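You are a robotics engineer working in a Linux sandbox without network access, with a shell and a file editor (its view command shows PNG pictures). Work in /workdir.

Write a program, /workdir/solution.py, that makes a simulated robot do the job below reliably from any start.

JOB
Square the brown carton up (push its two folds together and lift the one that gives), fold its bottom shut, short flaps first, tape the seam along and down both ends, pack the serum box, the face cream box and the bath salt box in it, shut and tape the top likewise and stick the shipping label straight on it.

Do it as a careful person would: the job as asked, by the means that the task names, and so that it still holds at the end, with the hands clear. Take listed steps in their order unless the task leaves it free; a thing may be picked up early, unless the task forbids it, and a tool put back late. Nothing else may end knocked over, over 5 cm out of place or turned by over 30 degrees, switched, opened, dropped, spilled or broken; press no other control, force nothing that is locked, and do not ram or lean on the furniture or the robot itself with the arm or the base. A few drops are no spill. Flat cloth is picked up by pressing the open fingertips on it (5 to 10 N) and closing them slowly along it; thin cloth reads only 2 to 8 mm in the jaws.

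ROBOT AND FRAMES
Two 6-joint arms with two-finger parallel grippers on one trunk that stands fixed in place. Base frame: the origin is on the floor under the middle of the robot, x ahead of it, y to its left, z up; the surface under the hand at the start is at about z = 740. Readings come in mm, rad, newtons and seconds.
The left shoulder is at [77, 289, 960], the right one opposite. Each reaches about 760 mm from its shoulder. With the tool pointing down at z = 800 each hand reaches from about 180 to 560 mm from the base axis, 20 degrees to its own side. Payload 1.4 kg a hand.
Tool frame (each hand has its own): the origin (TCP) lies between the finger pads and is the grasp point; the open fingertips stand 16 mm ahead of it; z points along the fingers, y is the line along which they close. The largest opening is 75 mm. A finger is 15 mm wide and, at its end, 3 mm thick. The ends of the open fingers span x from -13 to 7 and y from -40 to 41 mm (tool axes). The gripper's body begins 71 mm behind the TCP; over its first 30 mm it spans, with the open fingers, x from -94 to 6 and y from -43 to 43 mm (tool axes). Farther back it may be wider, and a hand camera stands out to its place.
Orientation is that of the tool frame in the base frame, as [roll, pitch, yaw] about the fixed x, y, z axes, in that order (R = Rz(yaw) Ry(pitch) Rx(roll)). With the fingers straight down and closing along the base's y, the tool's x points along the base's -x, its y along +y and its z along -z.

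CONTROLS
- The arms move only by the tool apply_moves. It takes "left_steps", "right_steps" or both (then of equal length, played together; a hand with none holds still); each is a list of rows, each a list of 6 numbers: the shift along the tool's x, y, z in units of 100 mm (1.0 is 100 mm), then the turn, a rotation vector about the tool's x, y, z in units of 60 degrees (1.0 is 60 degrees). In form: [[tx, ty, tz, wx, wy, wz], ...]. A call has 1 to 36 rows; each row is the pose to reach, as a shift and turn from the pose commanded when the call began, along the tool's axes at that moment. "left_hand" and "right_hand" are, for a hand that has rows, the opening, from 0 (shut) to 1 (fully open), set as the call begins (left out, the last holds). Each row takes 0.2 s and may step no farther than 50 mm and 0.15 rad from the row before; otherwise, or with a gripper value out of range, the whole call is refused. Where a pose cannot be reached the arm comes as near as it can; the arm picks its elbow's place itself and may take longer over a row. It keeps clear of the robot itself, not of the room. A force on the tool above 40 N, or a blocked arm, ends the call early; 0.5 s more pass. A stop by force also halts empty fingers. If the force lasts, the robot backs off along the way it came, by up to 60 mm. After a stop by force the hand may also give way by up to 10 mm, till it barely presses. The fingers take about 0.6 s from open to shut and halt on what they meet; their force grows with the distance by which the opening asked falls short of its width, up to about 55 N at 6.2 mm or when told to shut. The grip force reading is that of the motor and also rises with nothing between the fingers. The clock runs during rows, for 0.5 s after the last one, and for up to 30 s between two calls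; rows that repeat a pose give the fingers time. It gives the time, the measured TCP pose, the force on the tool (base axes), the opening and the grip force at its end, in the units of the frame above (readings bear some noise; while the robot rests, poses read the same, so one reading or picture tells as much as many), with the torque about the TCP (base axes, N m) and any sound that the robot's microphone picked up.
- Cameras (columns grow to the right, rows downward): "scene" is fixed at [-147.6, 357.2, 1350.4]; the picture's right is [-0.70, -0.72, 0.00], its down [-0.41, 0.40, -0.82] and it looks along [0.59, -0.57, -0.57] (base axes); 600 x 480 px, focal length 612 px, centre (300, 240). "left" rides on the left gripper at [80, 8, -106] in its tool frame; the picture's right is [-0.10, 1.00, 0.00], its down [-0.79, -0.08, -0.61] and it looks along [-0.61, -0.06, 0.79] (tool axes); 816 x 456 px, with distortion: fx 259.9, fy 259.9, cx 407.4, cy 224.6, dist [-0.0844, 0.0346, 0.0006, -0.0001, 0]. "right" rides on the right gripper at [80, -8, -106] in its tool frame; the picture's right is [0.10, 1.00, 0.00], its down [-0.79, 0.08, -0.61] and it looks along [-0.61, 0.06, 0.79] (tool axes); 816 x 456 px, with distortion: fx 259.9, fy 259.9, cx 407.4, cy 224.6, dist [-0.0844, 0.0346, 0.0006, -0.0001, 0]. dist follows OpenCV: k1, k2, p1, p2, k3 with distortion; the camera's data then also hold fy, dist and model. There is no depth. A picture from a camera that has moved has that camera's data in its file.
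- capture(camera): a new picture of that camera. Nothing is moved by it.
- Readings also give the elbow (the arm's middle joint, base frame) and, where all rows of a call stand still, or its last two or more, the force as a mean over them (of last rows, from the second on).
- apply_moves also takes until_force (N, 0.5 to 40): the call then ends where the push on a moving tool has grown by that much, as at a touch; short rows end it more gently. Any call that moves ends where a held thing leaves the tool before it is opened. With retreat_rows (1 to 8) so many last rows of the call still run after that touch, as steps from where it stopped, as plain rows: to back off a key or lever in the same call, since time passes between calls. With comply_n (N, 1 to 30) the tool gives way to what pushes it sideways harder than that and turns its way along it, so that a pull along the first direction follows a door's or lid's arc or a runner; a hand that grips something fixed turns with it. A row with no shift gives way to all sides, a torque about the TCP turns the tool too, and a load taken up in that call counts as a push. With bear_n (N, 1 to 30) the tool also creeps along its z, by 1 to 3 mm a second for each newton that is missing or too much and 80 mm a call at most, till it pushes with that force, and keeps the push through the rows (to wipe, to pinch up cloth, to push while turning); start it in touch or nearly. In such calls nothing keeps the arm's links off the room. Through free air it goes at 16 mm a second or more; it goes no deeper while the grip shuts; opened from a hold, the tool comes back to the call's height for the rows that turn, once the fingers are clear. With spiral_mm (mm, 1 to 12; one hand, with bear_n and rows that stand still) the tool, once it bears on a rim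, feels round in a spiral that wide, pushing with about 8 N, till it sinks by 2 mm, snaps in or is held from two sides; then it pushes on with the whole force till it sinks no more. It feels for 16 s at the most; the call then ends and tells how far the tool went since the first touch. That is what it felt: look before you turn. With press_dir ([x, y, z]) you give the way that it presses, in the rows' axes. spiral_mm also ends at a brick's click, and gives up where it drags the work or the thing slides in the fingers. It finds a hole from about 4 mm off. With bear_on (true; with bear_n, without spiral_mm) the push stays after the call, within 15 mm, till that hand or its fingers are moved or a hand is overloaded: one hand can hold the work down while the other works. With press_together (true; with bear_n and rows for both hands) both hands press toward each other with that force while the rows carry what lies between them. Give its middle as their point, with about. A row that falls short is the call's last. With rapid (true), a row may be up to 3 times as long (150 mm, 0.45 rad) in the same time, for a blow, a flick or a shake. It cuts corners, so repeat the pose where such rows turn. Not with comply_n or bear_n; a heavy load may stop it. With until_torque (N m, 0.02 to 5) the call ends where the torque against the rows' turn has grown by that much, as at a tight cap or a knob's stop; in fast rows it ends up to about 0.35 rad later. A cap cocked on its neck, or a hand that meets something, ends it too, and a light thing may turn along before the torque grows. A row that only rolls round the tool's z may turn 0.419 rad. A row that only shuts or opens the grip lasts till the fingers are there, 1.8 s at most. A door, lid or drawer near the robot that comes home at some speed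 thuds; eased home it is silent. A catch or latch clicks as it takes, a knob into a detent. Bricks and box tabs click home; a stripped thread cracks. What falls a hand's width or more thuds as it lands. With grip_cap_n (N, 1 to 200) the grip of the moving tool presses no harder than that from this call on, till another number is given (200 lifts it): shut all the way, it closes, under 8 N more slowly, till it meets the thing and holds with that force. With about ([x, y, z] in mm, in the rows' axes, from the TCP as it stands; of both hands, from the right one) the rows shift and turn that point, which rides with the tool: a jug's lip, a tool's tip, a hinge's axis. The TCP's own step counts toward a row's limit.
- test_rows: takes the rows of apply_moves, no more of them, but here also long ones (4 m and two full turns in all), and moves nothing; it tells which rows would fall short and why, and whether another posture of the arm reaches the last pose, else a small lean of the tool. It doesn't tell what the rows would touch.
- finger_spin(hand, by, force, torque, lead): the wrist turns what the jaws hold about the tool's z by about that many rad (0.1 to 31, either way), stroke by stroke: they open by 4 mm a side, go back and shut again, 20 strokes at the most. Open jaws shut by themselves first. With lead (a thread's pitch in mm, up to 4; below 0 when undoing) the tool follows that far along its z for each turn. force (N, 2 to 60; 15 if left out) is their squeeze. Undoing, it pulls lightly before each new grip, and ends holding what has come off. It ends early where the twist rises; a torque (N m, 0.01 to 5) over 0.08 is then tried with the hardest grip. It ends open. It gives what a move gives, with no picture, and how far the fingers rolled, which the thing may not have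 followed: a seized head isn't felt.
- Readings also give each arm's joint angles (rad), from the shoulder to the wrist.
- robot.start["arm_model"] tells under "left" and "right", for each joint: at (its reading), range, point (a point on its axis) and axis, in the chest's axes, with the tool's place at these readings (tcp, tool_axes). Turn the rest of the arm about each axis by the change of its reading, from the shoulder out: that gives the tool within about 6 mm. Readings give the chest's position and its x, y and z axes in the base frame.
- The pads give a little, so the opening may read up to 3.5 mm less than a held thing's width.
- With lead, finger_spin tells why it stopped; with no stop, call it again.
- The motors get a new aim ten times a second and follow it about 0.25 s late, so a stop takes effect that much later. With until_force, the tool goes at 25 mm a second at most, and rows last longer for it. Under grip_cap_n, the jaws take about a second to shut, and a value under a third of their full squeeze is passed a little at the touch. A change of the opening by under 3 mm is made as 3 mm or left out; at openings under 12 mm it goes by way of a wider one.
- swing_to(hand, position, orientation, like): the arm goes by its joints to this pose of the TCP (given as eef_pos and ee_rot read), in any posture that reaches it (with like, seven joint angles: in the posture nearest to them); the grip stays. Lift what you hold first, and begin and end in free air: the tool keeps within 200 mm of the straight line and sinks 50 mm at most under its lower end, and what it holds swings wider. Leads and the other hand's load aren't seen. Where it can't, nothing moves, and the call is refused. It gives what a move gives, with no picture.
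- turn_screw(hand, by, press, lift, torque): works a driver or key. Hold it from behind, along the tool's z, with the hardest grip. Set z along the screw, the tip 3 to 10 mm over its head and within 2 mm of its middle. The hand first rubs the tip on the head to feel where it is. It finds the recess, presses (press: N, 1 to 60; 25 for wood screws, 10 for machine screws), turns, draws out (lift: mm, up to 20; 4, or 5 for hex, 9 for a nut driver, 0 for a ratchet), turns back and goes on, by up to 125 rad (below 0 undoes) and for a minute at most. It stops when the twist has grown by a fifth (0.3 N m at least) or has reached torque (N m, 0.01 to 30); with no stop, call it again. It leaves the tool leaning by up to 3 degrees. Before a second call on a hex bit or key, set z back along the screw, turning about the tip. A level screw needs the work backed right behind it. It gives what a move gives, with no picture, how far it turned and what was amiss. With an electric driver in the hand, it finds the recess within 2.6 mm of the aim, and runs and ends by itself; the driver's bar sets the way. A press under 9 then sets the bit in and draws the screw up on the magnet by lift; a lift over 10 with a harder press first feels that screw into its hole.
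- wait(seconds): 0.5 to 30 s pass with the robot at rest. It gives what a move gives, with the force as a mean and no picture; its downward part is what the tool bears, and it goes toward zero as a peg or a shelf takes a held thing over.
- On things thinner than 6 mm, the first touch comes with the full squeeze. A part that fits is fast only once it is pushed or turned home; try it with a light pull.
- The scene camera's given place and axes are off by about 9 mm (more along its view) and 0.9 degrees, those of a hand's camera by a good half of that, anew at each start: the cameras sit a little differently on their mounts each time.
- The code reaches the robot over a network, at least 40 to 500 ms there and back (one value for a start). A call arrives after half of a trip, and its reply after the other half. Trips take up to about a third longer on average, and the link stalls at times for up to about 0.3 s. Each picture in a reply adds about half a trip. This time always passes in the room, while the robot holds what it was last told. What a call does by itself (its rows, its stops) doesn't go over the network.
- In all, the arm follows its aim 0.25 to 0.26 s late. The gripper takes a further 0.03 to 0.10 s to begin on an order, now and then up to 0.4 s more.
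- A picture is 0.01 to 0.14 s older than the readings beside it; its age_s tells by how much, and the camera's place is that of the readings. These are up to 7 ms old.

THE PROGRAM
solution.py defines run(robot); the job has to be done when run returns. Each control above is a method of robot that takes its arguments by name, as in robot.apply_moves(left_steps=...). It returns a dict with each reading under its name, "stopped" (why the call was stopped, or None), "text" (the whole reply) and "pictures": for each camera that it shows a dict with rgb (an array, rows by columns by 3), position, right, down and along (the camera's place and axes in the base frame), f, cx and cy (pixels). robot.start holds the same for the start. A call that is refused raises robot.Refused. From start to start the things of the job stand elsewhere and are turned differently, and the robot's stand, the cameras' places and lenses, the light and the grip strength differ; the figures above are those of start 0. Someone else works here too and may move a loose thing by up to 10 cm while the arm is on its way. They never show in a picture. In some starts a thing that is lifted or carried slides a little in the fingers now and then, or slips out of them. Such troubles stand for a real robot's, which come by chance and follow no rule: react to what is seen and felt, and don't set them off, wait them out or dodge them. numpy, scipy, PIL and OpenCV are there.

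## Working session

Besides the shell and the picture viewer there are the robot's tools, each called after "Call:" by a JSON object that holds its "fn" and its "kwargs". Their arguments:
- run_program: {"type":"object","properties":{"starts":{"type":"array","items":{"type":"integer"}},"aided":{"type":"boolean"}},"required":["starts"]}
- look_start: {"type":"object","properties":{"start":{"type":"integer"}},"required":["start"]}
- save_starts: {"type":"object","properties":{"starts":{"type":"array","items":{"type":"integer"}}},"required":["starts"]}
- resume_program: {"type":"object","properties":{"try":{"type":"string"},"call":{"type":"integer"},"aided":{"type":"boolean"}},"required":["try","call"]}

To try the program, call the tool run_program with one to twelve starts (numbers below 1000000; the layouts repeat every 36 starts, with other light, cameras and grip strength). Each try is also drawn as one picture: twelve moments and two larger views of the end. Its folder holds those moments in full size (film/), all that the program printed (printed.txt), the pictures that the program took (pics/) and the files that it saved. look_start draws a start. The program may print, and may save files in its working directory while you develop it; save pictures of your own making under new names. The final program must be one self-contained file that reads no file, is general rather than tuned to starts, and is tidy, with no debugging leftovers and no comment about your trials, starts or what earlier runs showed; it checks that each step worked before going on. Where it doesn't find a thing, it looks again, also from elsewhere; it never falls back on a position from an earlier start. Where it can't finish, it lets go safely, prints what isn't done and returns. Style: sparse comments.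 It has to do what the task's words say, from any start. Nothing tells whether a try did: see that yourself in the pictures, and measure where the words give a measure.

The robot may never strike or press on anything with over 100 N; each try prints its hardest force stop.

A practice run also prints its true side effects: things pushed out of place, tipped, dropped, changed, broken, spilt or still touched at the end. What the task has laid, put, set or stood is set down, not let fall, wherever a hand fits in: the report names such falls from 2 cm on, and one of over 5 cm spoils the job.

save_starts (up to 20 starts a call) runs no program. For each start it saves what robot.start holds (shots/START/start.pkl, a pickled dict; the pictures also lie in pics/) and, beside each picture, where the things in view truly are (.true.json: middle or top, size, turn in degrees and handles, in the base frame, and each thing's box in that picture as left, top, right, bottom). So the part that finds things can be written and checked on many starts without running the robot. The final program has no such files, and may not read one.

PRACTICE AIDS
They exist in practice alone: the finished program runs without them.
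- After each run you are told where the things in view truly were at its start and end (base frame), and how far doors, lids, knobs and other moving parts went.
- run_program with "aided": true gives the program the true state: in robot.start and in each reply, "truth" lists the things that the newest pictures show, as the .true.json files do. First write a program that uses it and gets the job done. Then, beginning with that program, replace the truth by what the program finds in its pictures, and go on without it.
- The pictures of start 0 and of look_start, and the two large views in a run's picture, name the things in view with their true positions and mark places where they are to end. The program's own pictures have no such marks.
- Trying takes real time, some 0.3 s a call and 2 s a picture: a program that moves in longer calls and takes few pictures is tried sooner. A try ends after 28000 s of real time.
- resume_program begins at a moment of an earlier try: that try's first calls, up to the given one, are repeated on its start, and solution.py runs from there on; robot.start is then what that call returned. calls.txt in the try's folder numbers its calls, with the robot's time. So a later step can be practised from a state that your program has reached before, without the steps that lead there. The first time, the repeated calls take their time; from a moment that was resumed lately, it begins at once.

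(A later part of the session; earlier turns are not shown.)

```bash
cd /workdir; cat lib/b4_carton.py lib/c_flaps.py
```

```text
from b3_find import *


# ---------------------------------------------------------------- the carton

ON_FLAPS, ON_BOTTOM = TABLE + 177, TABLE + 103


class Carton:
    """The carton standing on the table. Its upper flaps are L, R (short) and F, B (long); 0 is upright, 90 shut."""

    period, patches, faint = 180, (), 0.42
    spread = np.array([20.0, 20, 10, 3, 8, 8, 8, 8])

    def __init__(self, place, rim, **angles):
        self.rim, self.state = rim, np.r_[place[:3], 0.0, [angles.get(k, 0.0) for k in "LRFB"]]

    @property
    def state(self):
        return np.r_[self.centre, self.yaw, self.shear, [self.angle[k] for k in "LRFB"]]

    @state.setter
    def state(self, p):
        self.centre, self.yaw, self.shear, self.angle = np.array(p[:2], float), p[2], p[3], dict(zip("LRFB", p[4:]))
        self.u, self.v, self.across = heading(self.yaw), heading(self.yaw + 90), heading(self.yaw + 90 - self.shear)

    def at(self, state):
        other = copy.copy(self)
        other.state = state
        return other

    def variants(self):
        """The carton as it may be if the last step has gone otherwise."""
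        usual = np.array([(0, 0, -6, -6), (90, 90, -10, -10), (90, 90, -10, 42), (90, 90, 42, 42)])
        return [self.at(np.r_[self.state[:3], 0, angles]) for angles in usual if np.abs(angles - self.state[4:]).sum() > 25]

    def merit(self, views):
        """What speaks for this state, apart from its edges."""
        return 0.0

    def point(self, u, v, up=0.0):
        return np.r_[self.centre, self.rim + up] + u * self.u + v * self.v

    def hinge(self, name):
        """Middle of the hinge, the way out, and half the hinge's length."""
        sign = 1 if name in "RB" else -1
        if name in "LR":
            return self.point(111.7 * sign, 0, -4), sign * heading(self.yaw - self.shear), 73
        return self.point(0, 0) + 76.7 * sign * self.across, sign * self.v, 110

    def flap_axes(self, name, angle):
        """Direction from the hinge to the free edge, and the outer normal."""
        out, a = self.hinge(name)[1], np.radians(np.asarray(angle, float))[..., None]
        return np.cos(a) * Z - np.sin(a) * out, np.cos(a) * out + np.sin(a) * Z

    def flap(self, name, angle=None):
        at, _, half = self.hinge(name)
        d, n = self.flap_axes(name, self.angle[name] if angle is None else angle)
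        return box(at + 37.5 * d, frame(n, d), [37.5, half, 2])

    def flap_grasp(self, name, angle, along, radius, skew, flip):
        """Tool poses that pinch a long flap; at a skew of 0 they come over its edge, at -90 from its end at L."""
        (d, n), s = self.flap_axes(name, angle), np.radians(skew)[:, None]
        z = -np.cos(s) * d - np.sin(s) * self.u
        at = self.hinge(name)[0] + np.multiply.outer(along, self.u) + np.multiply.outer(radius, d)
        return pose(at, frame(z, flip[:, None] * np.cross(n, z)))

    def wall(self, name):
        at, out, half = self.hinge(name)
        height = (at[2] - TABLE) / 2
        return box(at - height * Z, frame(out, Z), [height, half + 2, 2])

    def parts(self, but=""):
        return [self.wall(k) for k in "LRFB"] + [self.flap(k) for k in "LRFB" if k not in but]

    def bulk(self):
        top = self.rim + 75 * max(np.cos(np.radians(min(self.angle[k], 90))) for k in "LRFB")
        return [box(np.r_[self.centre, (top + TABLE) / 2], rot(Z, self.yaw), [113.5, 78.5, (top - TABLE) / 2])] + \
            [self.flap(k) for k in "LRFB" if self.angle[k] < -4]

    def flap_edges(self, name, angle):
        at, out, half = self.hinge(name)
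        d, n = self.flap_axes(name, angle)
        a, b = (at + 0.5 * n + s * (half - 2) * np.cross(Z, out) for s in (-1, 1))
        return [[a + 76 * d, b + 76 * d], [a + 6 * d, a + 76 * d], [b + 6 * d, b + 76 * d], [a + out, b + out]]

    def model(self, p):
        c = self.at(p)
        edges = [edge for k in "LRFB" for edge in c.flap_edges(k, c.angle[k])[:3 + (self.angle[k] > 25)]]
        feet = np.array([c.point(0, 0, TABLE + 1 - c.rim) + 113 * a * c.u + 78 * b * c.across for a, b in ((1, 1), (1, -1), (-1, -1), (-1, 1))])
        return np.r_[edges, loop(feet), np.stack([feet, feet + (c.rim - TABLE - 4) * Z], 1)], c.parts()


class Sealed(Carton):
    """The standing carton with its upper flaps taped shut."""

    faint = 0.2

    def __init__(self, place, rim):
        super().__init__(place, rim, **dict.fromkeys("LRFB", 90.0))

    def variants(self):
        return []

    def model(self, p):
        edges, solid = block(-113, 113, -78, 78, 1, self.rim - TABLE + 1)
        return carried(placed(p), edges, [solid])

    def merit(self, views):
        return 0.25 * np.nan_to_num(self.tape_shares(views)[0])

    def tape_shares(self, views):
        """How much of the seam, and of the end walls below it, shows the tape's colour; nan where they are not seen."""
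        lines = [[self.point(u, 0, 1) for u in range(-100, 101, 10)]]
        lines += [[self.point(114 * s, 0, -down) for down in range(10, 41, 6)] for s in (-1, 1)]
        shares = []
        for line in lines:
            P, marks = np.array(line)[:, None] + np.array([-62, -50, -6, 0, 6, 50, 62])[:, None] * self.v, []
            for v in views:
                seen, blue = v.shows(P, self.model(self.state)[1]).all(1), v.colours(v.project(P)) @ [-1, 0, 1]
                if np.linalg.norm(v.project(P[0, 3]) - v.project(P[-1, 3])) > 7:
                    marks += list(np.sort(blue[seen][:, [0, 1, 5, 6]])[:, 1] - blue[seen, 2:5].mean(1) > 0.2)
            shares.append(np.mean(marks) if len(marks) > 3 else np.nan)
        return np.array(shares)


class Lying(Carton):
    """The carton on its wall F, with its upper flaps toward the robot. Its centre is that of this wall."""

    def variants(self):
        return [self.at(np.r_[self.state[:3], shear, 0, 0, 0, 0]) for shear in (0, 18, 36, 54) if self.rim == ON_FLAPS and abs(shear - self.shear) > 8]

    def bulk(self):
        depth = self.rim - TABLE - 50.5
        lean = 78 * np.sin(np.radians(self.shear))
        return [box(np.r_[self.centre, TABLE + 79] + (depth - 126) / 2 * self.v + lean * self.u, rot(Z, self.yaw),
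                    [113.5 + abs(lean), (depth + 126) / 2, 79])]

    def model(self, p):
        laid = pose(78.5 * heading(90 - p[3])[[0, 2, 1]], rot(X, 90)) @ pose([0, 0, 50.5 - self.rim])
        return carried(placed(p) @ laid, *super().model(np.r_[0, 0, 0, p[3:]]))


def support(views, edges, solids, others):
    """How much the pictures speak for each of several sets of edges, which are cut up alike."""
    counts = pieces(edges[0])[2]
    P, D = (np.concatenate(part) for part in zip(*(pieces(e, counts)[:2] for e in edges)))
    total = np.zeros(len(P))
    for v in views:
        seen = v.shows(P, others, solids)
        if seen.any():
            at, normal, worth = v.edges_near(P[seen], D[seen], 5)
            miss = dot(v.project(P[seen]) - at, normal) * np.linalg.norm(P[seen] - v.eye, axis=1) / v.K[0, 0]
            total[seen] += np.clip((worth - Carton.faint) / 0.45, 0, 1) * np.exp(-0.5 * (miss / 3) ** 2) - 0.27
    return total.reshape(len(edges), -1).sum(1)


def follow(views, carton, span, turn, others=()):
    """The carton as the pictures show it near its last state, the share of its edges that was found, and their number."""
    refit = lambda c, p, *reaches: fit(views, c.model, p, c.spread, others, reaches, c.faint)
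    last, angles = carton.state, np.arange(-34.0, 106, 2)
    starts = [last] + [p for p, _ in search(views, carton, last, span, turn)]
    carton = carton.at(max((refit(carton, p, 12, 8, 5) for p in starts), key=lambda f: f[1] + carton.at(f[0]).merit(views))[0])
    for k in "FBLR" if type(carton) is Carton else "":
        worth = support(views, np.array([carton.flap_edges(k, a)[:3] for a in angles]), carton.parts(k), others)
        carton.angle[k] = angles[np.argmax(worth - np.minimum(0.1 * np.abs(angles - last[4 + "LRFB".index(k)]), 3))]
    p, share, count = refit(carton, carton.state, 8, 6, 5, 3.5)
    return carton.at(p), share + 0.5 * carton.at(p).merit(views), count
from b5_look import *


# ---------------------------------------------------------------- the flaps

FOLDER = dict(L="left", B="left", R="right", F="right")
LONG_ANGLES = np.array([20.0, 45, 65, 84])
# Radius, angle, push and the share of the flap's first angle. In turn one finger backs its flap low down while the other bends its own.
SPREADING = dict(right=np.array([(94, 0, 0, 1), (62, 6, 0, 1), (62, -32, 6, 0), (62, -32, 6, 0), (62, -4, 0, 0), (38, -2, 0, 0), (38, -24, 6, 0),
                                 (38, -24, 6, 0), (38, 2, 0, 0)]),
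                 left=np.array([(94, 0, 0, 1), (38, 10, 0, 1), (38, -12, 6, 1), (38, -12, 6, 1), (38, 6, 0, 1), (62, 4, 0, 1), (62, -32, 6, 0),
                                (62, -32, 6, 0), (62, -2, 0, 0)]))
SHORT_ANGLES = np.array([0.0, 25, 50, 75, 100, 128])


class Folder(Finder):
    def shift_ways(self, hand, name, c, goal):
        grid = np.r_[grid_of((-30, 0, 30), (48,), (-30, -15, 0, 15, 30), (1, -1)), grid_of((-101,), (56,), (-90, -70, -50), (1, -1))]
        start, end = (one.flap_grasp(name, c.angle[name], *grid.T) for one in (c, goal))
        w = Ways(self.arms[hand], np.stack([start @ pose([0, 0, -58]), start, end, end @ pose([0, 0, -58])], 1), 30)
        w.bonus -= 0.005 * (np.abs(grid[:, 0]) + np.abs(grid[:, 2]))[w.index]
        return w.clear("carton", c.parts(name), 12, [0, 1]).clear("room", self.room(), 25)

    def shift(self):
        """Slides the standing carton to its place by one of its long flaps."""
        c = self.carton
        w = max((self.shift_ways(h, k, c, Carton(self.stand, c.rim)) for h in HANDS for k in "FB"), key=lambda w: w.score()[0])
        hand, T = w.arm.hand, w.best()
        self.approach_carton(lambda: self.reach(hand, T[0], 36), [hand])
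        self.go(mm=15, **{hand: T[1]})
        self.grip(hand, 25, 4)
        self.go(mm=10, rad=0.05, hold=1, **{hand: [shifted(T[1], 4 * Z), shifted(T[2], 4 * Z), T[2]]})
        self.show('shifted')  #D
        c.state = np.r_[self.stand, c.state[3:]]
        self.ungrip(hand, 36, 2)
        self.go(mm=22, **{hand: T[3]})

    def centre(self, margin=lambda c: 1.0):
        """Shifts the carton back to its stand if it has strayed far, or to where the arms have little margin."""
        def fine():
            off = strayed(self.carton.state, self.stand) + 1.5 * abs(self.carton.yaw - self.stand[2])
            return off < 14 or off < 48 and margin(self.carton) > 0.25

        self.persist(self.shift, self.track, fine)

    def reach_flaps(self, opening, goals):
        grips, goals = dict.fromkeys(HANDS, opening), {FOLDER[k]: T for k, T in goals.items()}
        self.approach_carton(lambda: self.travel(self.around(), grips, **goals), HANDS)

    def spread(self, names):
        """Bends two opposite flaps outward, the left hand's named first."""
        c, ways, forces = self.carton, [], {}
        for name in names:
            keys, (at, out, half), first = SPREADING[FOLDER[name]], c.hinge(name), max(c.angle[name], 0.0)
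            radius, angles, forces[name] = keys[:, :1], keys[:, 1] + first * keys[:, 3], keys[:, 2:3] * out * half / 110
            d, n = c.flap_axes(name, angles)
            T = fingertip_paths(at + radius * d - 2 * n, -n, facing=-0.45)
            T[:, 0, :3, 3] -= (12 + 0.3 * first) * out
            pushing = np.flatnonzero(keys[:, 2])
            w = Ways(self.arms[FOLDER[name]], T).slope([c.flap(name, a) for a in angles[pushing]], pushing, 0.2)
            ways.append(w.clear("carton", c.parts(name), 15).clear("room", self.room(), 25))
        paths = dict(zip(names, best_pair(*ways, (0, 1, 4))))
        self.reach_flaps(0, {k: T[0] for k, T in paths.items()})
        self.go(mm=11, rows=2, **{FOLDER[k]: list(zip(T, forces[k])) for k, T in paths.items()})
        self.show('spread')  #D
        self.go(**{FOLDER[k]: T[0] for k, T in paths.items()})
        c.angle.update(dict.fromkeys(names, -14.0))

    def short_ways(self, c):
        grid = grid_of((-12, 0, 12, 24, 36), (-8, 0, 8, 16), (-12, -6, 0, 6, 12), (-14, 0, 14), (-34, -24))
        first, final, pitch, twist, aside = grid.T
        ways = []
        for name in "LR":
            at, out, _ = c.hinge(name)
            d, n = c.flap_axes(name, np.r_[min(c.angle[name], 0), SHORT_ANGLES[1:]])
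            lean = first[:, None] + (final - first)[:, None] * SHORT_ANGLES / SHORT_ANGLES[-1]
            R = rot(Z, twist)[:, None] @ rot(np.cross(Z, out), lean) @ rot(out, pitch)[:, None] @ frame(-Z, -c.across)
            outward = np.sign(R[0, 0, :, 1] @ out)
            tips = np.tile(at + 55 * d + 3.5 * n, (len(grid), 1, 1))
            tips[:, -1] = at - 15 * out - 38 * Z - 29 * outward * R[:, -1, :, 1]
            w = Ways(self.arms[FOLDER[name]], pose(tips + aside[:, None, None] * c.across - R @ (TIP - 39 * outward * Y), R), 75)
            w.bonus -= 0.01 * (np.abs(twist) + np.abs(final) + 2 * np.maximum(-first, 0))[w.index]
            ways.append(w.clear("flaps", [c.flap(k, -12) for k in "FB"], 14).clear("room", self.room(), 25, [0, -1]))
        return ways

    def fold_short(self):
        """Each open hand bends a short flap in with its inner finger, then pinches it toward its wall."""
        c = self.carton
        paths = dict(zip("LR", best_pair(*self.short_ways(c), (-3, -2))))
        normals = {k: c.flap_axes(k, SHORT_ANGLES)[1] for k in paths}
        push = np.interp(SHORT_ANGLES, [0, 25, 100, 128], [0, 3.2, 4.2, 3.5])[:, None]
        self.reach_flaps(75, {k: shifted(T[0], 22 * normals[k][0]) for k, T in paths.items()})
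        self.go(mm=12, **{FOLDER[k]: list(zip(T, -push * normals[k])) + [(T[-1], -2 * Z)] for k, T in paths.items()})
        self.show('in')  #D
        self.go(grips=dict.fromkeys(HANDS, 17), hold=5, options=dict(grip_cap_n=200))
        self.show('pinched')  #D
        c.angle.update({k: 91.0 if self.arms[FOLDER[k]].opening < 28 else 72.0 for k in paths})
        self.go(grips=dict.fromkeys(HANDS, 75), hold=2)
        self.go(**{FOLDER[k]: [T[-2], shifted(T[1], 40 * Z)] for k, T in paths.items()})

    def long_ways(self, c, name):
        """The left hand takes a long flap by its near end and rolls it in."""
        tilt, flip = grid_of((4, 8, 12, 16, 22, 30), (1, -1)).T
        angles = np.r_[c.angle[name], np.maximum(LONG_ANGLES, c.angle[name] + 2)]
        T = np.stack([c.flap_grasp(name, a, -103, 61, tilt - 90, flip) for a in angles], 1)
        w = Ways(self.left, np.concatenate([T[:, :1] @ pose([0, 0, -50]), T], 1), 4)
        w.margins["reach"] = w.margins["reach"] + 0.7
        return w.clear("flap", [c.flap("F" if name == "B" else "B")], 20).clear("room", self.room(), 25)

    def fold_long(self, name):
        """Creases a long flap; the hand bears down on it, so that the carton neither slides nor tips."""
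        c = self.carton
        near, *T = self.long_ways(c, name).best()
        self.approach_carton(lambda: self.reach("left", near, 36), ["left"])
        self.go(mm=15, left=T[0])
        self.grip("left", 45, 3)
        self.show('flap held')  #D
        with contextlib.suppress(Stopped):
            self.go(mm=12, rad=0.1, left=[(T[0], -6 * Z)] + [(K, -11 * Z) for K in T[1:]])
            self.call("wait", seconds=5)
        self.show('creased')  #D
        self.go(mm=12, left=[(T[-2], -6 * Z), (T[-3], -2 * Z)])
        c.angle[name] = 44.0
        self.ungrip("left", 24, 1, left=T[-3])
        self.go(mm=20, left=T[-3] @ pose([0, 0, -50]))

    def folded(self, names, least):
        return min(self.carton.angle[k] for k in names) > least

    def open_wide(self, names):
        def act():
            self.centre()
            self.spread(names)

        self.persist(act, self.track, lambda: max(self.carton.angle[k] for k in names) < -3)

    def fold_flaps(self):
        def short():
            self.open_wide("BF")
            self.centre(lambda c: min(w.margin() for w in self.short_ways(c)))
            self.fold_short()

        def long(name):
            self.centre(lambda c: self.long_ways(c, name).margin())
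            self.fold_long(name)

        self.persist(short, self.track, lambda: self.folded("LR", 80))
        for name in "BF":
            self.persist(lambda: long(name), self.track, lambda: self.folded(name, 36))
```

```bash
cd /workdir; cat lib/f_turn.py lib/g_pack.py
```

```text
from d_tape import *


# ---------------------------------------------------------------- turning and shifting the carton

MOVABLE = ("flat carton", *SIZES)
CORNERS = np.array([[x, y, z] for x in (-113.5, 113.5) for y in (-78.5, 78.5) for z in (-54, 126)])
# Places of the standing carton at which both arms can fold and tape it, the handiest first.
STANDS = np.array([[460, -205, -47], [447, -222, -48], [435, -238, -49], [424, -254, -51], [412, -268, -52.0]])


def rolled(yaw, roll):
    """The carton's axes; at a roll of 90 it stands bottom up, at 180 it lies open to the robot."""
    return rot(heading(yaw), -roll) @ np.column_stack([heading(yaw), -Z, heading(yaw + 90)])


def resting(corners, R):
    return TABLE - (corners @ R.T)[:, 2].min()


def ground_balls(u0, u1, v0, v1, up=10.0):
    """Small spheres along the outline of a rectangle."""
    P = pieces(rectangle(u0, u1, v0, v1, up))[0]
    return np.c_[P, np.full(len(P), 5.0)]


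class Turner(Taper):
    def choose_stand(self):
        gap = clearance(moved_balls(placed(STANDS), ground_balls(-114, 114, -79, 79)), self.things(*MOVABLE))
        self.stand = STANDS[np.argmax(np.minimum(gap, 50) - 3 * np.arange(len(STANDS)))]
        trace('stand', self.stand, gap)  #D

    def tip_ways(self, place, rim, *but):
        """The hand's way from the upper flap of the lying carton: through the air, and then about the carton's foot."""
        grid = grid_of((8, 16, 24, 34), range(-45, 46, 15), (1, -1), (-15, 0, 15))
        first, skew, flip, aside = grid[grid[:, 1] * grid[:, 2] >= -15].T
        foot = np.array([0, -78.5, TABLE + 50 - rim])
        start, end = (np.r_[(p[:2] + (rolled(p[2], roll) @ foot)[:2]), p[2]] for p, roll in ((place, 180), (self.stand, 270)))
        keys = []
        for roll, bend, share, lift in ((0, 0, 0, 0), (0, 0.7 * first, 0, 0), (first + 2, 0, 0.1, 22), (38 + first / 4, 0, 0.65, 32), (56, 0, 1, 20),
                                        (62, 0, 1, -1), (77, -4, 1, -1), (90, -10, 1, -1)):
            x, y, yaw = start + (end - start) * share
            K, D, H = (rolled(yaw, 180 + a + 0 * first) for a in (roll, roll + bend, np.maximum(roll + bend, first)))
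            R = rot(H[:, :, 1], skew) @ frame(-H[:, :, 2], -flip[:, None] * H[:, :, 0])
            T = pose([x, y, TABLE + lift] + K @ ([0, 76.75, 50.5] - foot) + 58 * D[:, :, 2] + aside[:, None] * K[:, :, 0], R)
            keys += [T] if keys else [T @ pose([0, 0, -55]), T]
        w = Ways(self.right, np.stack(keys, 1), 40)
        w.bonus -= (0.015 * first + 0.005 * np.abs(skew) + 0.005 * np.abs(aside))[w.index]
        return w.clear("room", self.room(*but), 25)

    def tip_up(self):
        """Takes the lying carton by its upper flap and stands it up, that flap on top."""
        c = self.carton
        T = self.tip_ways(c.state[:3], c.rim).best()
        self.approach_carton(lambda: self.reach("right", T[0], 46), ["right"])
        self.go(mm=15, right=T[1])
        self.grip("right", 30, 1, rows=3, right=T[1:3])
        self.show('gripped')  #D
        self.go(mm=16, rad=0.08, hold=1, right=[(K, f * Z) for K, f in zip(T[3:], (1.5, 1.5, 1.5, 0, -1, -3))])
        self.show('stands')  #D
        self.carton = Carton(self.stand, c.rim)
        self.ungrip("right", 40, 3, right=T[-1])
        self.go(mm=20, right=T[-1] @ pose([0, 0, -65]))

    def lying_place(self, *but):
        """Where the carton can be laid down and taken up again."""
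        P = grid_of(np.arange(max(self.edge + 135, 440), 545, 20), np.arange(-300, -110, 30), (-90, -78, -65))
        margin = np.minimum(clearance(moved_balls(placed(P), ground_balls(-125, 125, -140, 75)), self.things(*but)) / 30, 1.2)
        cost = np.linalg.norm(P - self.stand, axis=1) / 500
        for i in np.flatnonzero(margin > 0.5 * margin.max()):
            margin[i] = min(margin[i], self.tip_ways(P[i], ON_BOTTOM, *but).margin())
        trace('lying', P[np.argmax(margin - cost)], margin[np.argmax(margin - cost)])  #D
        return P[np.argmax(margin - cost)]

    def lay_over(self, place, squeeze=5.0):
        """Pinches both end walls and rolls the carton away from the robot onto its side."""
        c, pivot, yaw = self.carton, np.array([0.0, 50.0, 6.0]), place[2]
        end = place[:2] + (rolled(yaw, 180) @ pivot)[:2]
        stages = [(c.centre + (rolled(c.yaw, 90) @ pivot)[:2], c.yaw, 90, 0)]
        stages += [(end + s * heading(yaw + 90)[:2], yaw, roll, push)
                   for roll, s, push in ((90, -105, 0), (108, -105, 0.3), (128, -58, 1), (150, 8, 1), (165, 12, 0.3), (180, 0, 0.3))]
        P = np.array([np.r_[p, resting(CORNERS - pivot, rolled(y, roll))] for p, y, roll, _ in stages])
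        yaws, rolls, push = np.array([s[1:] for s in stages], float).T
        walls = [box(p + rolled(y, r) @ ([0, 0, 36] - pivot), rolled(y, r), [113.5, 85, 95]) for p, y, r in zip(P, yaws, rolls)]
        along = np.interp(rolls, [90, 140, 180], [-0.6, 0.4, 0])
        turns = np.array([rot(Z, k * (yaws - yaw)) @ rot(heading(yaw), -a * along) for k in (1, 0.6) for a in (0, 20, 40)])
        paths, out = {}, {h: -SIDE[h] * heading(yaws) for h in HANDS}
        for h, n in out.items():
            w = Ways(self.arms[h], fingertip_paths(P + 113.5 * n, n, turns, 0.2))
            w.margins["corner"] = np.abs(dot(w.T[..., :3, 1], n)).min(1) / 0.4
            w.bonus += 0.6 * rotvec(w.T[:, 1, :3, :3] @ np.swapaxes(w.T[:, 3, :3, :3], 1, 2)) @ heading(yaw)
            paths[h] = w.slope(walls, range(len(P))).clear("room", self.room(), 20).best()
        near = {h: shifted(T[0], 30 * out[h][0]) for h, T in paths.items()}
        self.approach_carton(lambda: self.travel(self.around(), dict.fromkeys(HANDS, 0), **near), HANDS)
        self.go(mm=12, **{h: shifted(T[0], 3 * out[h][0]) for h, T in paths.items()})
        keys = {h: [(T, -squeeze * n - p * Z) for T, n, p in zip(paths[h], out[h], push)] for h in HANDS}
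        self.go(rows=4, hold=1, **{h: k[0] for h, k in keys.items()})
        self.show('pinch')  #D
        self.carton = Lying(place, ON_BOTTOM)
        self.go(mm=16, hold=1, **{h: k[1:] for h, k in keys.items()})
        self.show('lying')  #D
        self.go(rows=3, **{h: [T[-1], shifted(T[-1], 30 * out[h][-1] + 10 * Z)] for h, T in paths.items()})

    def stand_up(self):
        lying = self.carton
        self.persist(self.tip_up, lambda: self.track(lying), lambda: not isinstance(self.carton, Lying))

    def turn_over(self):
        standing, place = self.carton, self.lying_place()
        self.persist(lambda: self.lay_over(place), lambda: self.track(standing), lambda: isinstance(self.carton, Lying))
        self.stand_up()
from f_turn import *


# ---------------------------------------------------------------- the boxes

# Each box's turn and its way down as (height over the floor, across the carton, lean). The short flaps need both ends free.
PACKED = {"bath salt box": (180, [(198, 8, 20), (143, 16, 24), (93, 28, 26), (22, 37, 26), (0, 38, 26)]),
          "face cream box": (180, [(198, -5, 12), (143, -10, 6), (93, -16, 2), (30, -19, 0), (0, -12, 0)]),
          "serum box": (-90, [(198, -5, 0), (143, -5, 0), (93, -5, 0), (63, -5, 0), (41, -7, 0)])}
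FLOOR = TABLE + 7


def box_grasps(size, tilts, leans=(0,), offsets=(0,)):
    """Tool poses round the box's middle, closing across its width."""
    turns = (0, 90, 180, 270) if size[0] == size[1] else (0, 180)
    grid = grid_of(turns, tilts, leans, offsets)
    turn, tilt, lean, offset = grid.T
    T = pose(np.outer(offset, X) + (size[2] / 2 - 3) * Z, rot(X, lean) @ rot(Y, tilt) @ frame(-Z, X))
    return pose(R=rot(Z, turn)) @ T, grid


def box_balls(size):
    r = min(size[1], size[2]) / 2
    return np.array([[x, y, 0, r * 1.15] for x in np.linspace(-1, 1, 3) * (size[0] / 2 - r) for y in (r - size[1] / 2, size[1] / 2 - r)])


def box_at(name, p):
    return placed(p, TABLE + SIZES[name][2] / 2)


def gape(name, spare=22):
    return min(SIZES[name][1] + spare, 75)


class Packer(Turner):
    def pick_ways(self, hand, name, places, G, boxes):
        T = (box_at(name, places)[..., None, :, :] @ G).reshape(-1, 4, 4)
        w = Ways(self.arms[hand], np.stack([T @ pose([0, 0, -55]), T], 1), gape(name), len(T))
        return w.clear("room", boxes, 10)

    def packing(self, name, c):
        """Grasps of a box and, for each, the right hand's best way down into the carton."""
        size, (turn, way) = SIZES[name], PACKED[name]
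        G, grid = box_grasps(size, (-5, 0, 5, 10, 15), offsets=(12, 22) if turn < 0 else (-10, -5, 0))
        keys = []
        for height, across, lean in way:
            R = rot(c.u, lean) @ rot(Z, c.yaw + turn)
            keys.append(pose(np.r_[c.point(0, across)[:2], FLOOR + height + np.abs(R[2]) @ size / 2], R))
        w = Ways(self.right, np.array(keys)[None] @ (pose(R=rot(Z, -grid[:, 0])) @ G)[:, None], gape(name, 9))
        w.bonus = -0.01 * np.abs(grid[w.index][:, [1, 3]]).sum(1)
        w.clear("carton", c.parts(), 10)
        return G[w.index], w

    def pack_plan(self, name):
        G, into = self.packing(name, self.carton)
        w = self.pick_ways("right", name, self.places[name], G, self.around(name))
        w.margins["into"] = 1.3 + 2 * (into.score()[w.index] - into.score().max())
        w.prune()
        trace('pack', name, w, (into, w.index[0]))  #D
        return w.margin(), G[w.index[0]], into.T[w.index[0]]

    def restow(self, name, zones, urge):
        """Moves a box to a spot outside the zones; urge is how much it counts that the right hand can pack it from there."""
        size, now, boxes = SIZES[name], self.places[name], self.around(name)
        P = grid_of(np.arange(self.edge + 50, 560, 25), np.arange(-90, self.leftmost + 130, 25), range(0, 90 if size[0] == size[1] else 180, 30))
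        balls = moved_balls(box_at(name, P), box_balls(size))
        gap = np.minimum(clearance(balls, boxes[1:]), clearance(balls, zones) + 18)
        P, gap = P[gap > min(18, gap.max() - 1)], gap[gap > min(18, gap.max() - 1)]
        upright = self.carton or Carton(self.stand, ON_BOTTOM, **dict.fromkeys("LRFB", -12))
        G, into = self.packing(name, upright)
        G = G[into.score() > into.score().max() - 0.02][:4]
        later = self.pick_ways("right", name, P, G, self.room(name, "flat carton") + upright.bulk()).by_group(len(P), len(G))
        worth = urge * (later > 0.7) * np.minimum(later, 1.2) + np.minimum(gap, 40) / 100 - np.linalg.norm((P - now)[:, :2], axis=1) / 1000
        order = np.argsort(-worth)[:60]
        P, worth = np.r_[P[order], P[order] + 180 * Z], np.tile(worth[order], 2)
        G, grid = box_grasps(size, (0, 15, 30, 45), (-12, 0, 12), (0,) if size[0] < 80 else (-15, 0, 15))
        level = pose(G[:, :3, 3], rot(Z, grid[:, 0]) @ rot(X, -grid[:, 2]) @ rot(Z, -grid[:, 0]) @ G[:, :3, :3])
        plans = []
        for hand in HANDS:
            up = self.pick_ways(hand, name, now, G, boxes)
            up.bonus = -np.abs(grid[up.index]) @ [0, 0.004, 0.03, 0.005]
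            up.prune(8)
            down = self.pick_ways(hand, name, P, level[up.index], boxes)
            i, j = np.divmod(down.index, len(up.index))
            down.margins["pick"], down.bonus = up.margin(j), up.bonus[j] + worth[i]
            i, j = divmod(down.prune().index[0], len(up.index))
            plans.append((down.score()[0] - 9 * (down.margin() < 0), down, G[up.index[j]], P[i]))
        _, down, grasp, spot = max(plans, key=lambda plan: plan[0])
        hand, (above, T) = down.arm.hand, down.best()
        trace('restow', name, hand, spot)  #D
        self.pick(hand, name, grasp)
        self.travel(self.around(), **{hand: shifted(T, 45 * Z)})
        self.let_go(hand, name, [above, shifted(T, 14 * Z), T], 22)
        self.places[name] = spot

    def pick(self, hand, name, grasp):
        arm, size, at = self.arms[hand], SIZES[name], lambda: box_at(name, self.places[name]) @ grasp
        self.approach(name, lambda: self.reach(hand, at() @ pose([0, 0, -55]), gape(name)), [hand], 16)
        T, D = at(), inv(grasp)
        self.go(mm=20, **{hand: [T @ pose([0, 0, -40]), T]})
        width = self.grip(hand, 12, 6)
        self.show('grip')  #D
        if abs(width - size[1] + 1) > 6:
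            raise Failed(f"the {name} is not in the hand")
        arm.hold(moved_balls(D, box_balls(size)), 1.0, D[:3, 3])
        arm.width, self.carried = size[1], (arm, name, T, self.places.pop(name))
        self.go(mm=25, **{hand: shifted(T, 50 * Z)})

    def let_go(self, hand, name, path, spare):
        arm = self.arms[hand]
        self.go(mm=16, **{hand: list(path[1:-1])})
        self.go(mm=8, hold=1, **{hand: (path[-1], -2 * Z)})
        self.show('down')  #D
        if arm.at[2, 3] > path[-1][2, 3] + 16:
            self.go(mm=22, **{hand: list(path[-2::-1])})
            raise Failed(f"the {name} does not go down")
        arm.release()
        self.carried = None
        self.ungrip(hand, gape(name, spare), 3, **{hand: path[-1]})
        self.go(mm=22, **{hand: list(path[-2::-1])})

    def box_check(self, name):
        """After a mishap with a box: puts it back, or finds it if it has left the hand."""
        if self.carried:
            (arm, _, T, place), self.carried = self.carried, None
            if arm.opening > SIZES[name][1] - 8:
                self.go(**{arm.hand: shifted(arm.at, np.clip(self.carton.rim + 135 - arm.at[2, 3], 0, 200) * Z if self.over_carton(arm) else 0)})
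                self.travel(self.around(), **{arm.hand: shifted(T, 45 * Z)})
                self.let_go(arm.hand, name, [T @ pose([0, 0, -55]), shifted(T, 14 * Z), T], 22)
                self.places[name] = place
                return
            arm.release()
            if self.over_carton(arm):
                return
            self.places[name] = np.r_[arm.at[:2, 3], place[2]]
        if name in self.places:
            self.locate(name)

    def over_carton(self, arm):
        c = self.carton
        return c and (np.abs((arm.at[:3, 3] - c.point(0, 0)) @ np.c_[c.u, c.v]) < [105, 70]).all()

    def clear_away(self, zones):
        blocks = lambda name: clearance(moved_balls(box_at(name, self.places[name]), box_balls(SIZES[name])), zones) < -4
        for name in sorted(SIZES, key=lambda name: -self.places[name][1]):
            self.persist(lambda: self.restow(name, zones, 0.8), lambda: (self.carried or blocks(name)) and self.box_check(name),
                         lambda: not blocks(name))

    def pack(self, name):
        def act():
            self.open_wide("BF")
            self.open_wide("LR")
            self.centre()
            if self.pack_plan(name)[0] < 0.55:
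                self.restow(name, [], 3.0)
            _, grasp, path = self.pack_plan(name)
            self.pick("right", name, grasp)
            self.travel(self.around(), right=path[0])
            self.let_go("right", name, path, 9)

        def review():
            self.box_check(name)
            self.track()

        self.persist(act, review, lambda: name not in self.places, 5)
```

```bash
cd /workdir; cat lib/h_square.py lib/i_label.py; cat w/lg.sh w/dryall.sh w/ed.py
```

```text
from g_pack import *


# ---------------------------------------------------------------- squaring the carton up

FLAT_BALLS = ground_balls(-110, 260, -126, 126)
RISING_ANGLES = np.array([0.0, 30, 60, 99])
# The fold's angle and the push on it, along and down. Past upright, only the push down keeps the carton from sliding.
CREASING = np.array([[80, 3.2, 1.5], [90, 2.8, 4], [99, 1.9, 7.5], [108, 1, 7], [117, 0.3, 6.5], [126, 0, 6], [136, 0, 6.5]])
OVER = np.array([14.0, 0, 56])


def backing_poses():
    """The left fingertips on the table at the near fold, in the flat carton's frame."""
    tilt, pitch, twist = grid_of((32, 40), (0, 12), (-15, 0, 15)).T
    R = rot(Z, twist) @ rot(X, pitch) @ rot(Y, -tilt) @ frame(-Z, -Y)
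    return touching(np.array([[-134.0, 0, 35], [-112, 0, 0]]), Z, R[:, None]), -0.01 * (tilt + pitch + np.abs(twist))


FOLD_TURNS = grid_of((0, 12, 24, 34), (-12, 0, 12))
AT_FOLD = (rot(Z, FOLD_TURNS[:, 1]) @ rot(X, FOLD_TURNS[:, 0]))[:, None] @ frame(-Z, -Y)


def lifting_poses(angles):
    """The shut right fingertips at the far fold as it rises."""
    a = np.radians(angles)
    tips = np.c_[112 + 150 * np.cos(a) + np.interp(angles, [0, 15], [0, 3]), 0 * a, np.maximum(150 * np.sin(a) - 2.5, 2)]
    return touching(tips, Z, np.broadcast_to(AT_FOLD, (len(AT_FOLD), len(a), 3, 3)))


def straddling_poses(angles):
    """The open right hand astride that fold, one finger behind it and one on top."""
    a, R = np.radians(angles), rot(Y, 18) @ AT_FOLD
    behind = np.c_[114 + 150 * np.cos(a) - 23 / np.tan(np.maximum(a, 1.25)), 0 * a, 150 * np.sin(a) - 19]
    outer = np.sign(R[..., :1, 1]) * R[..., 1]
    return touching(behind - 37.5 * outer, Z, np.broadcast_to(R, (len(R), len(a), 3, 3)))


def between(a, b, steps):
    """Places of the flat carton on its way from a to each of b, turning about its middle."""
    a, b = (np.r_["-1", p[..., :2] + 75 * heading(p[..., 2])[..., :2], p[..., 2:]] for p in (a, b))
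    P = a + np.linspace(0, 1, steps)[:, None] * (b - a)[..., None, :]
    return P - 75 * heading(P[..., 2])


class Squarer(Packer):
    def square_ways(self, places, *but):
        ways = []
        rising = np.concatenate([lifting_poses(RISING_ANGLES), shifted(straddling_poses(np.array([26.0, 80, 136])), np.outer([1, 0, 0], OVER))], 1)
        for arm, (local, bonus) in ((self.left, backing_poses()), (self.right, (rising, -0.01 * np.abs(FOLD_TURNS).sum(1)))):
            T = (placed(places)[..., None, None, :, :] @ local).reshape(-1, local.shape[1], 4, 4)
            w = Ways(arm, T, 0.0, len(T))
            w.bonus, w.size = bonus[w.index % len(local)], len(local)
            ways.append(w.clear("room", self.things("flat carton", *but), 20, slice(2)))
        return ways

    def flat_margins(self, P, *but):
        """How well the carton can be squared up at each of these places."""
        support = np.minimum(P[:, 0] - 85, np.minimum(P[:, 0] - 135 * heading(P[:, 2])[:, 0], P[:, 0] + 200 * heading(P[:, 2])[:, 0]) - 10)
        room = clearance(moved_balls(placed(P), ground_balls(-175, 100, -126, 126, 55)), self.things("flat carton", *but))
        return np.min([w.by_group(len(P), w.size) for w in self.square_ways(P, *but)] + [1 + (support - self.edge) / 30, room / 15], 0)

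    def tip_margin(self, p, *but):
        return self.tip_ways(p, ON_FLAPS, "flat carton", *but).margin() + 0.2

    def flat_place(self):
        """The best place for squaring the carton up and tipping it, and its margin."""
        now, best = self.places["flat carton"], np.array([480.0, -240, -82])
        for steps in (grid_of(range(-50, 51, 25), range(-125, 151, 25), range(-16, 17, 8)), grid_of(*[range(-16, 17, 8)] * 2, range(-6, 7, 3))):
            P = np.r_[[now], best + steps]
            path = moved_balls(placed(between(now, P, 5)), FLAT_BALLS)
            gaps = clearance(path, self.things(*MOVABLE))
            margin = np.minimum(self.flat_margins(P, *SIZES), 1 + np.min(gaps - np.minimum(gaps[:, :1], 20), 1) / 18)
            in_the_way = sum(clearance(path, [outline(name, self.places[name])]).min(1) < 10 for name in SIZES)
            in_the_way += sum(np.linalg.norm(P[:, :2] - 170 * heading(P[:, 2])[:, :2] - self.places[name][:2], axis=1) < 105 for name in SIZES)
            cost = 0.03 * in_the_way + np.linalg.norm((P - now) * [1, 1, 2], axis=1) / 2000 + np.abs(P[:, 2] + 75) / 400
            cost[0] -= 0.15
            short = np.argsort(cost - np.minimum(margin, 1.05))[:40]
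            margin[short] = np.minimum(margin[short], [self.tip_margin(p, *SIZES) for p in P[short]])
            i = short[np.argmin((cost - np.minimum(margin, 1.05))[short])]
            best = P[i]
        trace('flat', now, best, margin[i])  #D
        return best, margin[i]

    def drag_ways(self, hand, path, spots):
        points = [(placed(path) @ np.r_[u, v, 11, 1])[:, :3] for u, v in spots]
        w = Ways(self.arms[hand], np.concatenate([fingertip_paths(p, np.tile(Z, (len(p), 1)), facing=0.6) for p in points]))
        w.bonus -= 0.8 * w.T[:, 0, 2, 2]
        return w.clear("room", self.things("flat carton"), 20).slope([outline("flat carton", p) for p in path], range(len(path)), 0.1)

    def drag(self, goal):
        """Slides the flat carton under the fingertips: with both hands, which turns it too, or else with the right."""
        now = self.places["flat carton"]
        path = between(now, goal, 4)
        ways = [self.drag_ways("left", path, [(-75, -25), (-75, 25), (-30, 0)]), self.drag_ways("right", path, [(225, 0), (170, 0)])]
        if min(w.margin() for w in ways) > 0.35:
            paths = dict(zip(HANDS, best_pair(*ways, (0, -1))))
        else:
            path = between(now, path[-1] + 75 * (heading(goal[2]) - heading(now[2])) + (now - goal) * Z, 4)
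            paths = dict(right=self.drag_ways("right", path, [(75, 0)]).best())
        above = {"left": resting_pose("left"), **{h: shifted(T[0], 45 * Z) for h, T in paths.items()}}
        self.approach("flat carton", lambda: self.travel(self.around(), dict.fromkeys(paths, 0), **above), list(paths), 25)
        self.go(mm=12, rows=3, **{h: [T[0], (T[0], -6 * Z)] for h, T in paths.items()})
        pull = {h: 2 * unit(T[-1][:3, 3] - T[0][:3, 3] + 1e-3) for h, T in paths.items()}
        self.go(mm=14, hold=2, **{h: [(K, pull[h] - 6 * Z) for K in T[1:-1]] + [(T[-1], -6 * Z)] for h, T in paths.items()})
        self.show('dragged')  #D
        self.places["flat carton"] = path[-1]
        self.go(rows=2, **{h: [T[-1], shifted(T[-1], 45 * Z)] for h, T in paths.items()})

    def arrange(self):
        """Makes room: the gun and the boxes go aside, and the flat carton to where both hands reach its folds."""
        self.leftmost = max(self.places[name][1] for name in SIZES)
        self.gun_home = self.places["gun"]
        self.move_gun(self.parking())
        self.choose_stand()
        (goal, margin), now = self.flat_place(), self.places["flat carton"]
        zone = lambda p, middle, half: (placed(p) @ pose([*middle, 0]), np.array([*half, 60.0]))
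        zones = [zone(goal, (-160, 0), (88, 95)), zone(goal, (50, 0), (225, 140)), zone(self.stand, (0, 0), (150, 115)),
                 zone(self.lying_place(*MOVABLE), (0, -32), (150, 130))]
        self.clear_away(zones + [zone(p, (75, 0), (193, 134)) for p in between(now, goal, 5)[1:]])

        def well_placed():
            p = self.places["flat carton"]
            return np.linalg.norm((p - goal) * [1, 1, 2]) < 9 or min(self.flat_margins(p[None])[0], self.tip_margin(p)) > min(0.7, 0.6 * margin)

        self.persist(lambda: self.drag(goal), lambda: self.locate("flat carton"), well_placed, 5)

    def crack(self, back, lifted, u):
        """Pushes the folds together in short shoves, ever harder, until the far one gives and rises along its arc."""
        fold = pose(self.right.at[:3, 3], lifted(0)[:3, :3])
        slip = (fold[:3, 3] - lifted(0)[:3, 3]) @ u * u
        backing = lambda force: (back, force * u - (4 + force / 8) * Z)
        shove = lambda force, lift: (shifted(fold, lift * Z), (0.5 + force * lift / 370) * Z - force * u)
        width = apart(self.left.at, self.right.at)[0]
        self.go(rows=2, left=[backing(8), backing(13)], right=[shove(8, 8), shove(13, 18)])
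        for peak, rows in ((30, 2), (32, 3), (34, 3)):
            steps = [(0.75 * peak, 22), *[(peak, lift) for lift in np.linspace(27, 33, rows)], (12, 38)]
            self.go(mm=20, left=[backing(force) for force, _ in steps] + [backing(7), backing(7)],
                    right=[shove(*step) for step in steps] + [(shifted(lifted(a), slip), self.raising(a, u, 7)) for a in (24, 40)])
            narrower = width - apart(self.left.at, self.right.at)[0]
            self.show(f'shove {peak} {narrower:.0f}')  #D
            if narrower > 48:
                raise Failed("the fingers slip off the fold")
            if narrower > 16:
                return slip
            self.go(rows=3, left=backing(13), right=shove(13, 18))
        self.go(rows=2, left=[backing(5)], right=[shove(5, 0), fold])
        raise Failed("the folds do not give")

    @staticmethod
    def raising(angle, u, force):
        return -force * unit(u * (220 + 150 * np.cos(np.radians(angle))) + 150 * np.sin(np.radians(angle)) * Z)

    def square(self):
        """Pushes the two folds together, lifts the far one and takes it past upright, since the creases spring back."""
        flat = self.carton is None
        place, first = (self.places["flat carton"], 0.0) if flat else (self.carton.state[:3], 90 - self.carton.shear)
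        F, u = placed(place), heading(place[2])
        left, right = self.square_ways(place[None])
        above, back = left.best()
        right.best()
        lifted, astride = (lambda angle, poses=poses: F @ poses(np.array([angle], float))[right.index[0], 0] for poses in (lifting_poses, straddling_poses))
        over = lambda: shifted(astride(max(first - 10, 12)), spun(F, OVER))
        near = dict(left=above, right=shifted(lifted(0), 24 * u + 35 * Z) if flat else over())
        go = lambda: self.travel(self.around(), dict(left=0, right=0 if flat else 75), **near)
        self.approach("flat carton", go, HANDS, 7) if flat else self.approach_carton(go, HANDS)
        self.go(mm=14, left=shifted(back, 8 * Z - 22 * u), right=shifted(near["right"], -27 * flat * Z))
        self.go(mm=4, left=[shifted(back, -22 * u), (shifted(back, -22 * u), -4 * Z)], right=shifted(near["right"], -35 * flat * Z))
        if flat:
            self.go(rows=4, hold=1, left=(back, 4 * u - 5 * Z), right=(lifted(0), -5 * u))
            self.show('touch')  #D
            back = pose(self.left.at[:3, 3], back[:3, :3])
            F, first = shifted(F, self.crack(back, lifted, u)), 36.0
            self.carton = Lying(np.r_[F[:2, 3], place[2]], ON_FLAPS)
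            del self.places["flat carton"]
            self.go(left=(back, 2 * u - 4 * Z), right=[(lifted(a), self.raising(a, u, 3)) for a in (55, 70, 85, 99)] +
                    [shifted(lifted(a), 6 * u) for a in (85, 70, 55, 42)] + [shifted(lifted(first), 25 * u), over()])
        self.go(rows=2, grips=dict(right=75), left=(back, 2 * u - 4 * Z), right=[over(), shifted(over(), -OVER[2] * Z)])
        self.show('astride')  #D
        keys = [(astride(angle), -along * u - down * Z) for angle, along, down in CREASING]
        self.go(mm=20, right=[(astride(a), self.raising(a, u, 2.5)) for a in np.arange(max(first - 8, 14), 75, 12)] + [k for k in keys[:3]])
        self.show('99')  #D
        self.go(left=[shifted(back, 10 * Z - 10 * u), shifted(back, 70 * Z - 55 * u), shifted(back, 150 * Z - 130 * u)])
        self.go(mm=14, right=keys[3:-1])
        self.go(mm=5, hold=1, right=keys[-1])
        self.show('136')  #D
        self.call("wait", seconds=self.creasing)
        self.creasing += 8
        self.go(mm=20, right=[(T, 0.6 * force) for T, force in keys[-2:2:-1]] + [astride(97), shifted(astride(92), 20 * u + 55 * Z)])

    def track_squared(self):
        c = self.carton
        if c is None:
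            return self.locate("flat carton")
        views = self.sight(corners(*c.bulk()[0], 25))
        self.carton, share, _ = self.likeliest(views, [c, *c.variants()], 80, 15)
        if share < 0.4:
            self.places["flat carton"], self.carton = c.state[:3], None
            if not self.spot("flat carton", views, 130, 30):
                self.carton = Lying(self.places.pop("flat carton"), ON_FLAPS)
                self.track()

    def square_up(self):
        self.arrange()
        self.creasing = 9.0
        self.persist(self.square, self.track_squared, lambda: self.carton and self.carton.shear < 4)
        self.stand_up()
from h_square import *


# ---------------------------------------------------------------- the label

# The fingers' way as (ahead, up): off the feeder from the label's free end, and down onto the flap from the carton's middle.
PEEL = np.array([(0, 1), (-10, 21), (-40, 51), (-100, 71)], float)
LAY = np.array([(-42, 97), (-42, 60), (-52, 37), (-57, 22), (-85, 18), (-120, 42)], float)
LABEL_BESIDE = 37.0
LABEL_GRASPS = grid_of((22, 16), (-45, -30, -15, 0, 15, 30, 45), (1, -1))


class Labeller(Squarer):
    def label_poses(self, start, way, keys):
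        pitch, twist, flip = LABEL_GRASPS.T
        side = np.cross(Z, way)
        R = frame(rot(side, pitch) @ way, flip[:, None] * side) @ rot(Y, twist)
        return pose(start + keys[:, :1] * way + keys[:, 1:] * Z, R[:, None])

    def peel_poses(self):
        p = self.places["label"]
        T = self.label_poses(put(placed(p), [-59, 0, 76]), heading(p[2]), PEEL)
        return np.concatenate([T[:, :1] @ pose([0, 0, -50]), T], 1)

    def lay_label(self):
        """Peels the label off its feeder and lays it along the far flap, its hanging end first."""
        c = self.carton
        lay = self.label_poses(c.point(0, LABEL_BESIDE), c.u, LAY)
        w = Ways(self.left, np.concatenate([self.peel_poses(), lay], 1), 26)
        w.bonus = np.abs(LABEL_GRASPS[w.index]) @ [0.03, -0.008, 0]
        w.clear("room", TOP + c.bulk(), 12, slice(5)).clear("things", self.things("label"), 12, slice(5)).best()
        lay, peel = lay[w.index[0]], lambda: self.peel_poses()[w.index[0]]
        self.approach("label", lambda: self.reach("left", peel()[0], 26), ["left"], 16)
        self.go(mm=12, hold=1, left=[peel()[0], peel()[1]])
        self.grip("left", 200, 3)
        self.show('label pinched')  #D
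        self.go(mm=8, left=list(peel()[2:]))
        self.left.hold(np.array([[x, 0, z, 30.0] for x in (-20, 20) for z in (50, 100)]))
        try:
            self.go(left=shifted(self.left.goal, 50 * Z))
            self.travel(self.around(), left=lay[0])
            self.go(mm=8, hold=1, left=list(lay[1:4]))
            self.show('label down')  #D
        finally:
            self.left.release()
        self.go(grips=dict(left=14), hold=2)
        self.go(mm=8, left=list(lay[4:]))

    def find_label(self):
        """The label's place on the carton, if it lies there."""
        c, shape = self.carton, label_shape(ON_BOTTOM - TABLE + 2, 0.0)
        views = self.sight(corners(*c.bulk()[0], 0), rise=70)
        plain = [v.filtered("plain") for v in views]
        p, score = search(plain, shape, np.r_[c.point(0, LABEL_BESIDE)[:2], c.yaw], 70, 45, 1)[0]
        p, share, _ = fit(plain, shape.model, p, shape.spread)
        trace('label on carton', (p[:2] - c.centre) @ np.c_[c.u, c.v][:2], p[2] - c.yaw, share, score)  #D
        self.label_place = p if share > 0.3 and score > 0.5 else None

    def press_label(self):
        points = put(placed(self.label_place, ON_BOTTOM + 2), [[x, 0, 0] for x in (42, 0, -42)])
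        ways = [Ways(arm, fingertip_paths(points, np.tile(Z, (3, 1)), facing=0.7)) for arm in self.arms.values()]
        for w in ways:
            w.bonus = -w.T[:, 0, 2, 2]
            w.slope([self.carton.bulk()[0]] * 3, range(3)).clear("room", self.room(), 25)
        w = max(ways, key=lambda w: w.score()[0])
        hand, keys = w.arm.hand, w.best()
        self.reach(hand, shifted(keys[0], 30 * Z), 0)
        for T in keys:
            self.go(mm=12, rows=2, **{hand: [shifted(T, 18 * Z), T, (T, -7 * Z), (T, -7 * Z), T, shifted(T, 18 * Z)]})

    def label(self):
        def review():
            self.find_label()
            if self.label_place is None:
                self.locate("label")

        self.label_place = None
        self.persist(self.lay_label, review, lambda: self.label_place is not None, 3)
        self.persist(self.press_label, self.find_label)
d=$(ls -d /workdir/runs/* | tail -1); [ -n "$1" ] && d=/workdir/runs/$1
grep -v "othe[0-9-]" $d/log.txt | sed -E 's/, /,/g; s/ t=[0-9.]+//; s/; the commanded pose is now the measured one//; s/  +/ /g' | cut -c1-${2:-190}
cd /workdir; for k in ${@:-0 1 3 4 6 9 11 17 22 23 30 32}; do python lib/dev.py $k; done > w/dryA.txt 2>&1; grep -E "layout|RETRY|failed|CURVE|flat |views|Error" w/dryA.txt | cut -c1-120 | tr '\n' ' ' | sed 's/######## /\n/g; s/, /,/g; s/  */ /g; s/\.0//g'; echo
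def sub(f,a,b):
    f='/workdir/lib/'+f; s=open(f).read(); assert s.count(a)==1,(f,a,s.count(a)); open(f,'w').write(s.replace(a,b))
def between(f,a,b,new):
    f='/workdir/lib/'+f; s=open(f).read(); i=s.index(a); j=s.index(b,i) if b else len(s); open(f,'w').write(s[:i]+new+s[j:])
```

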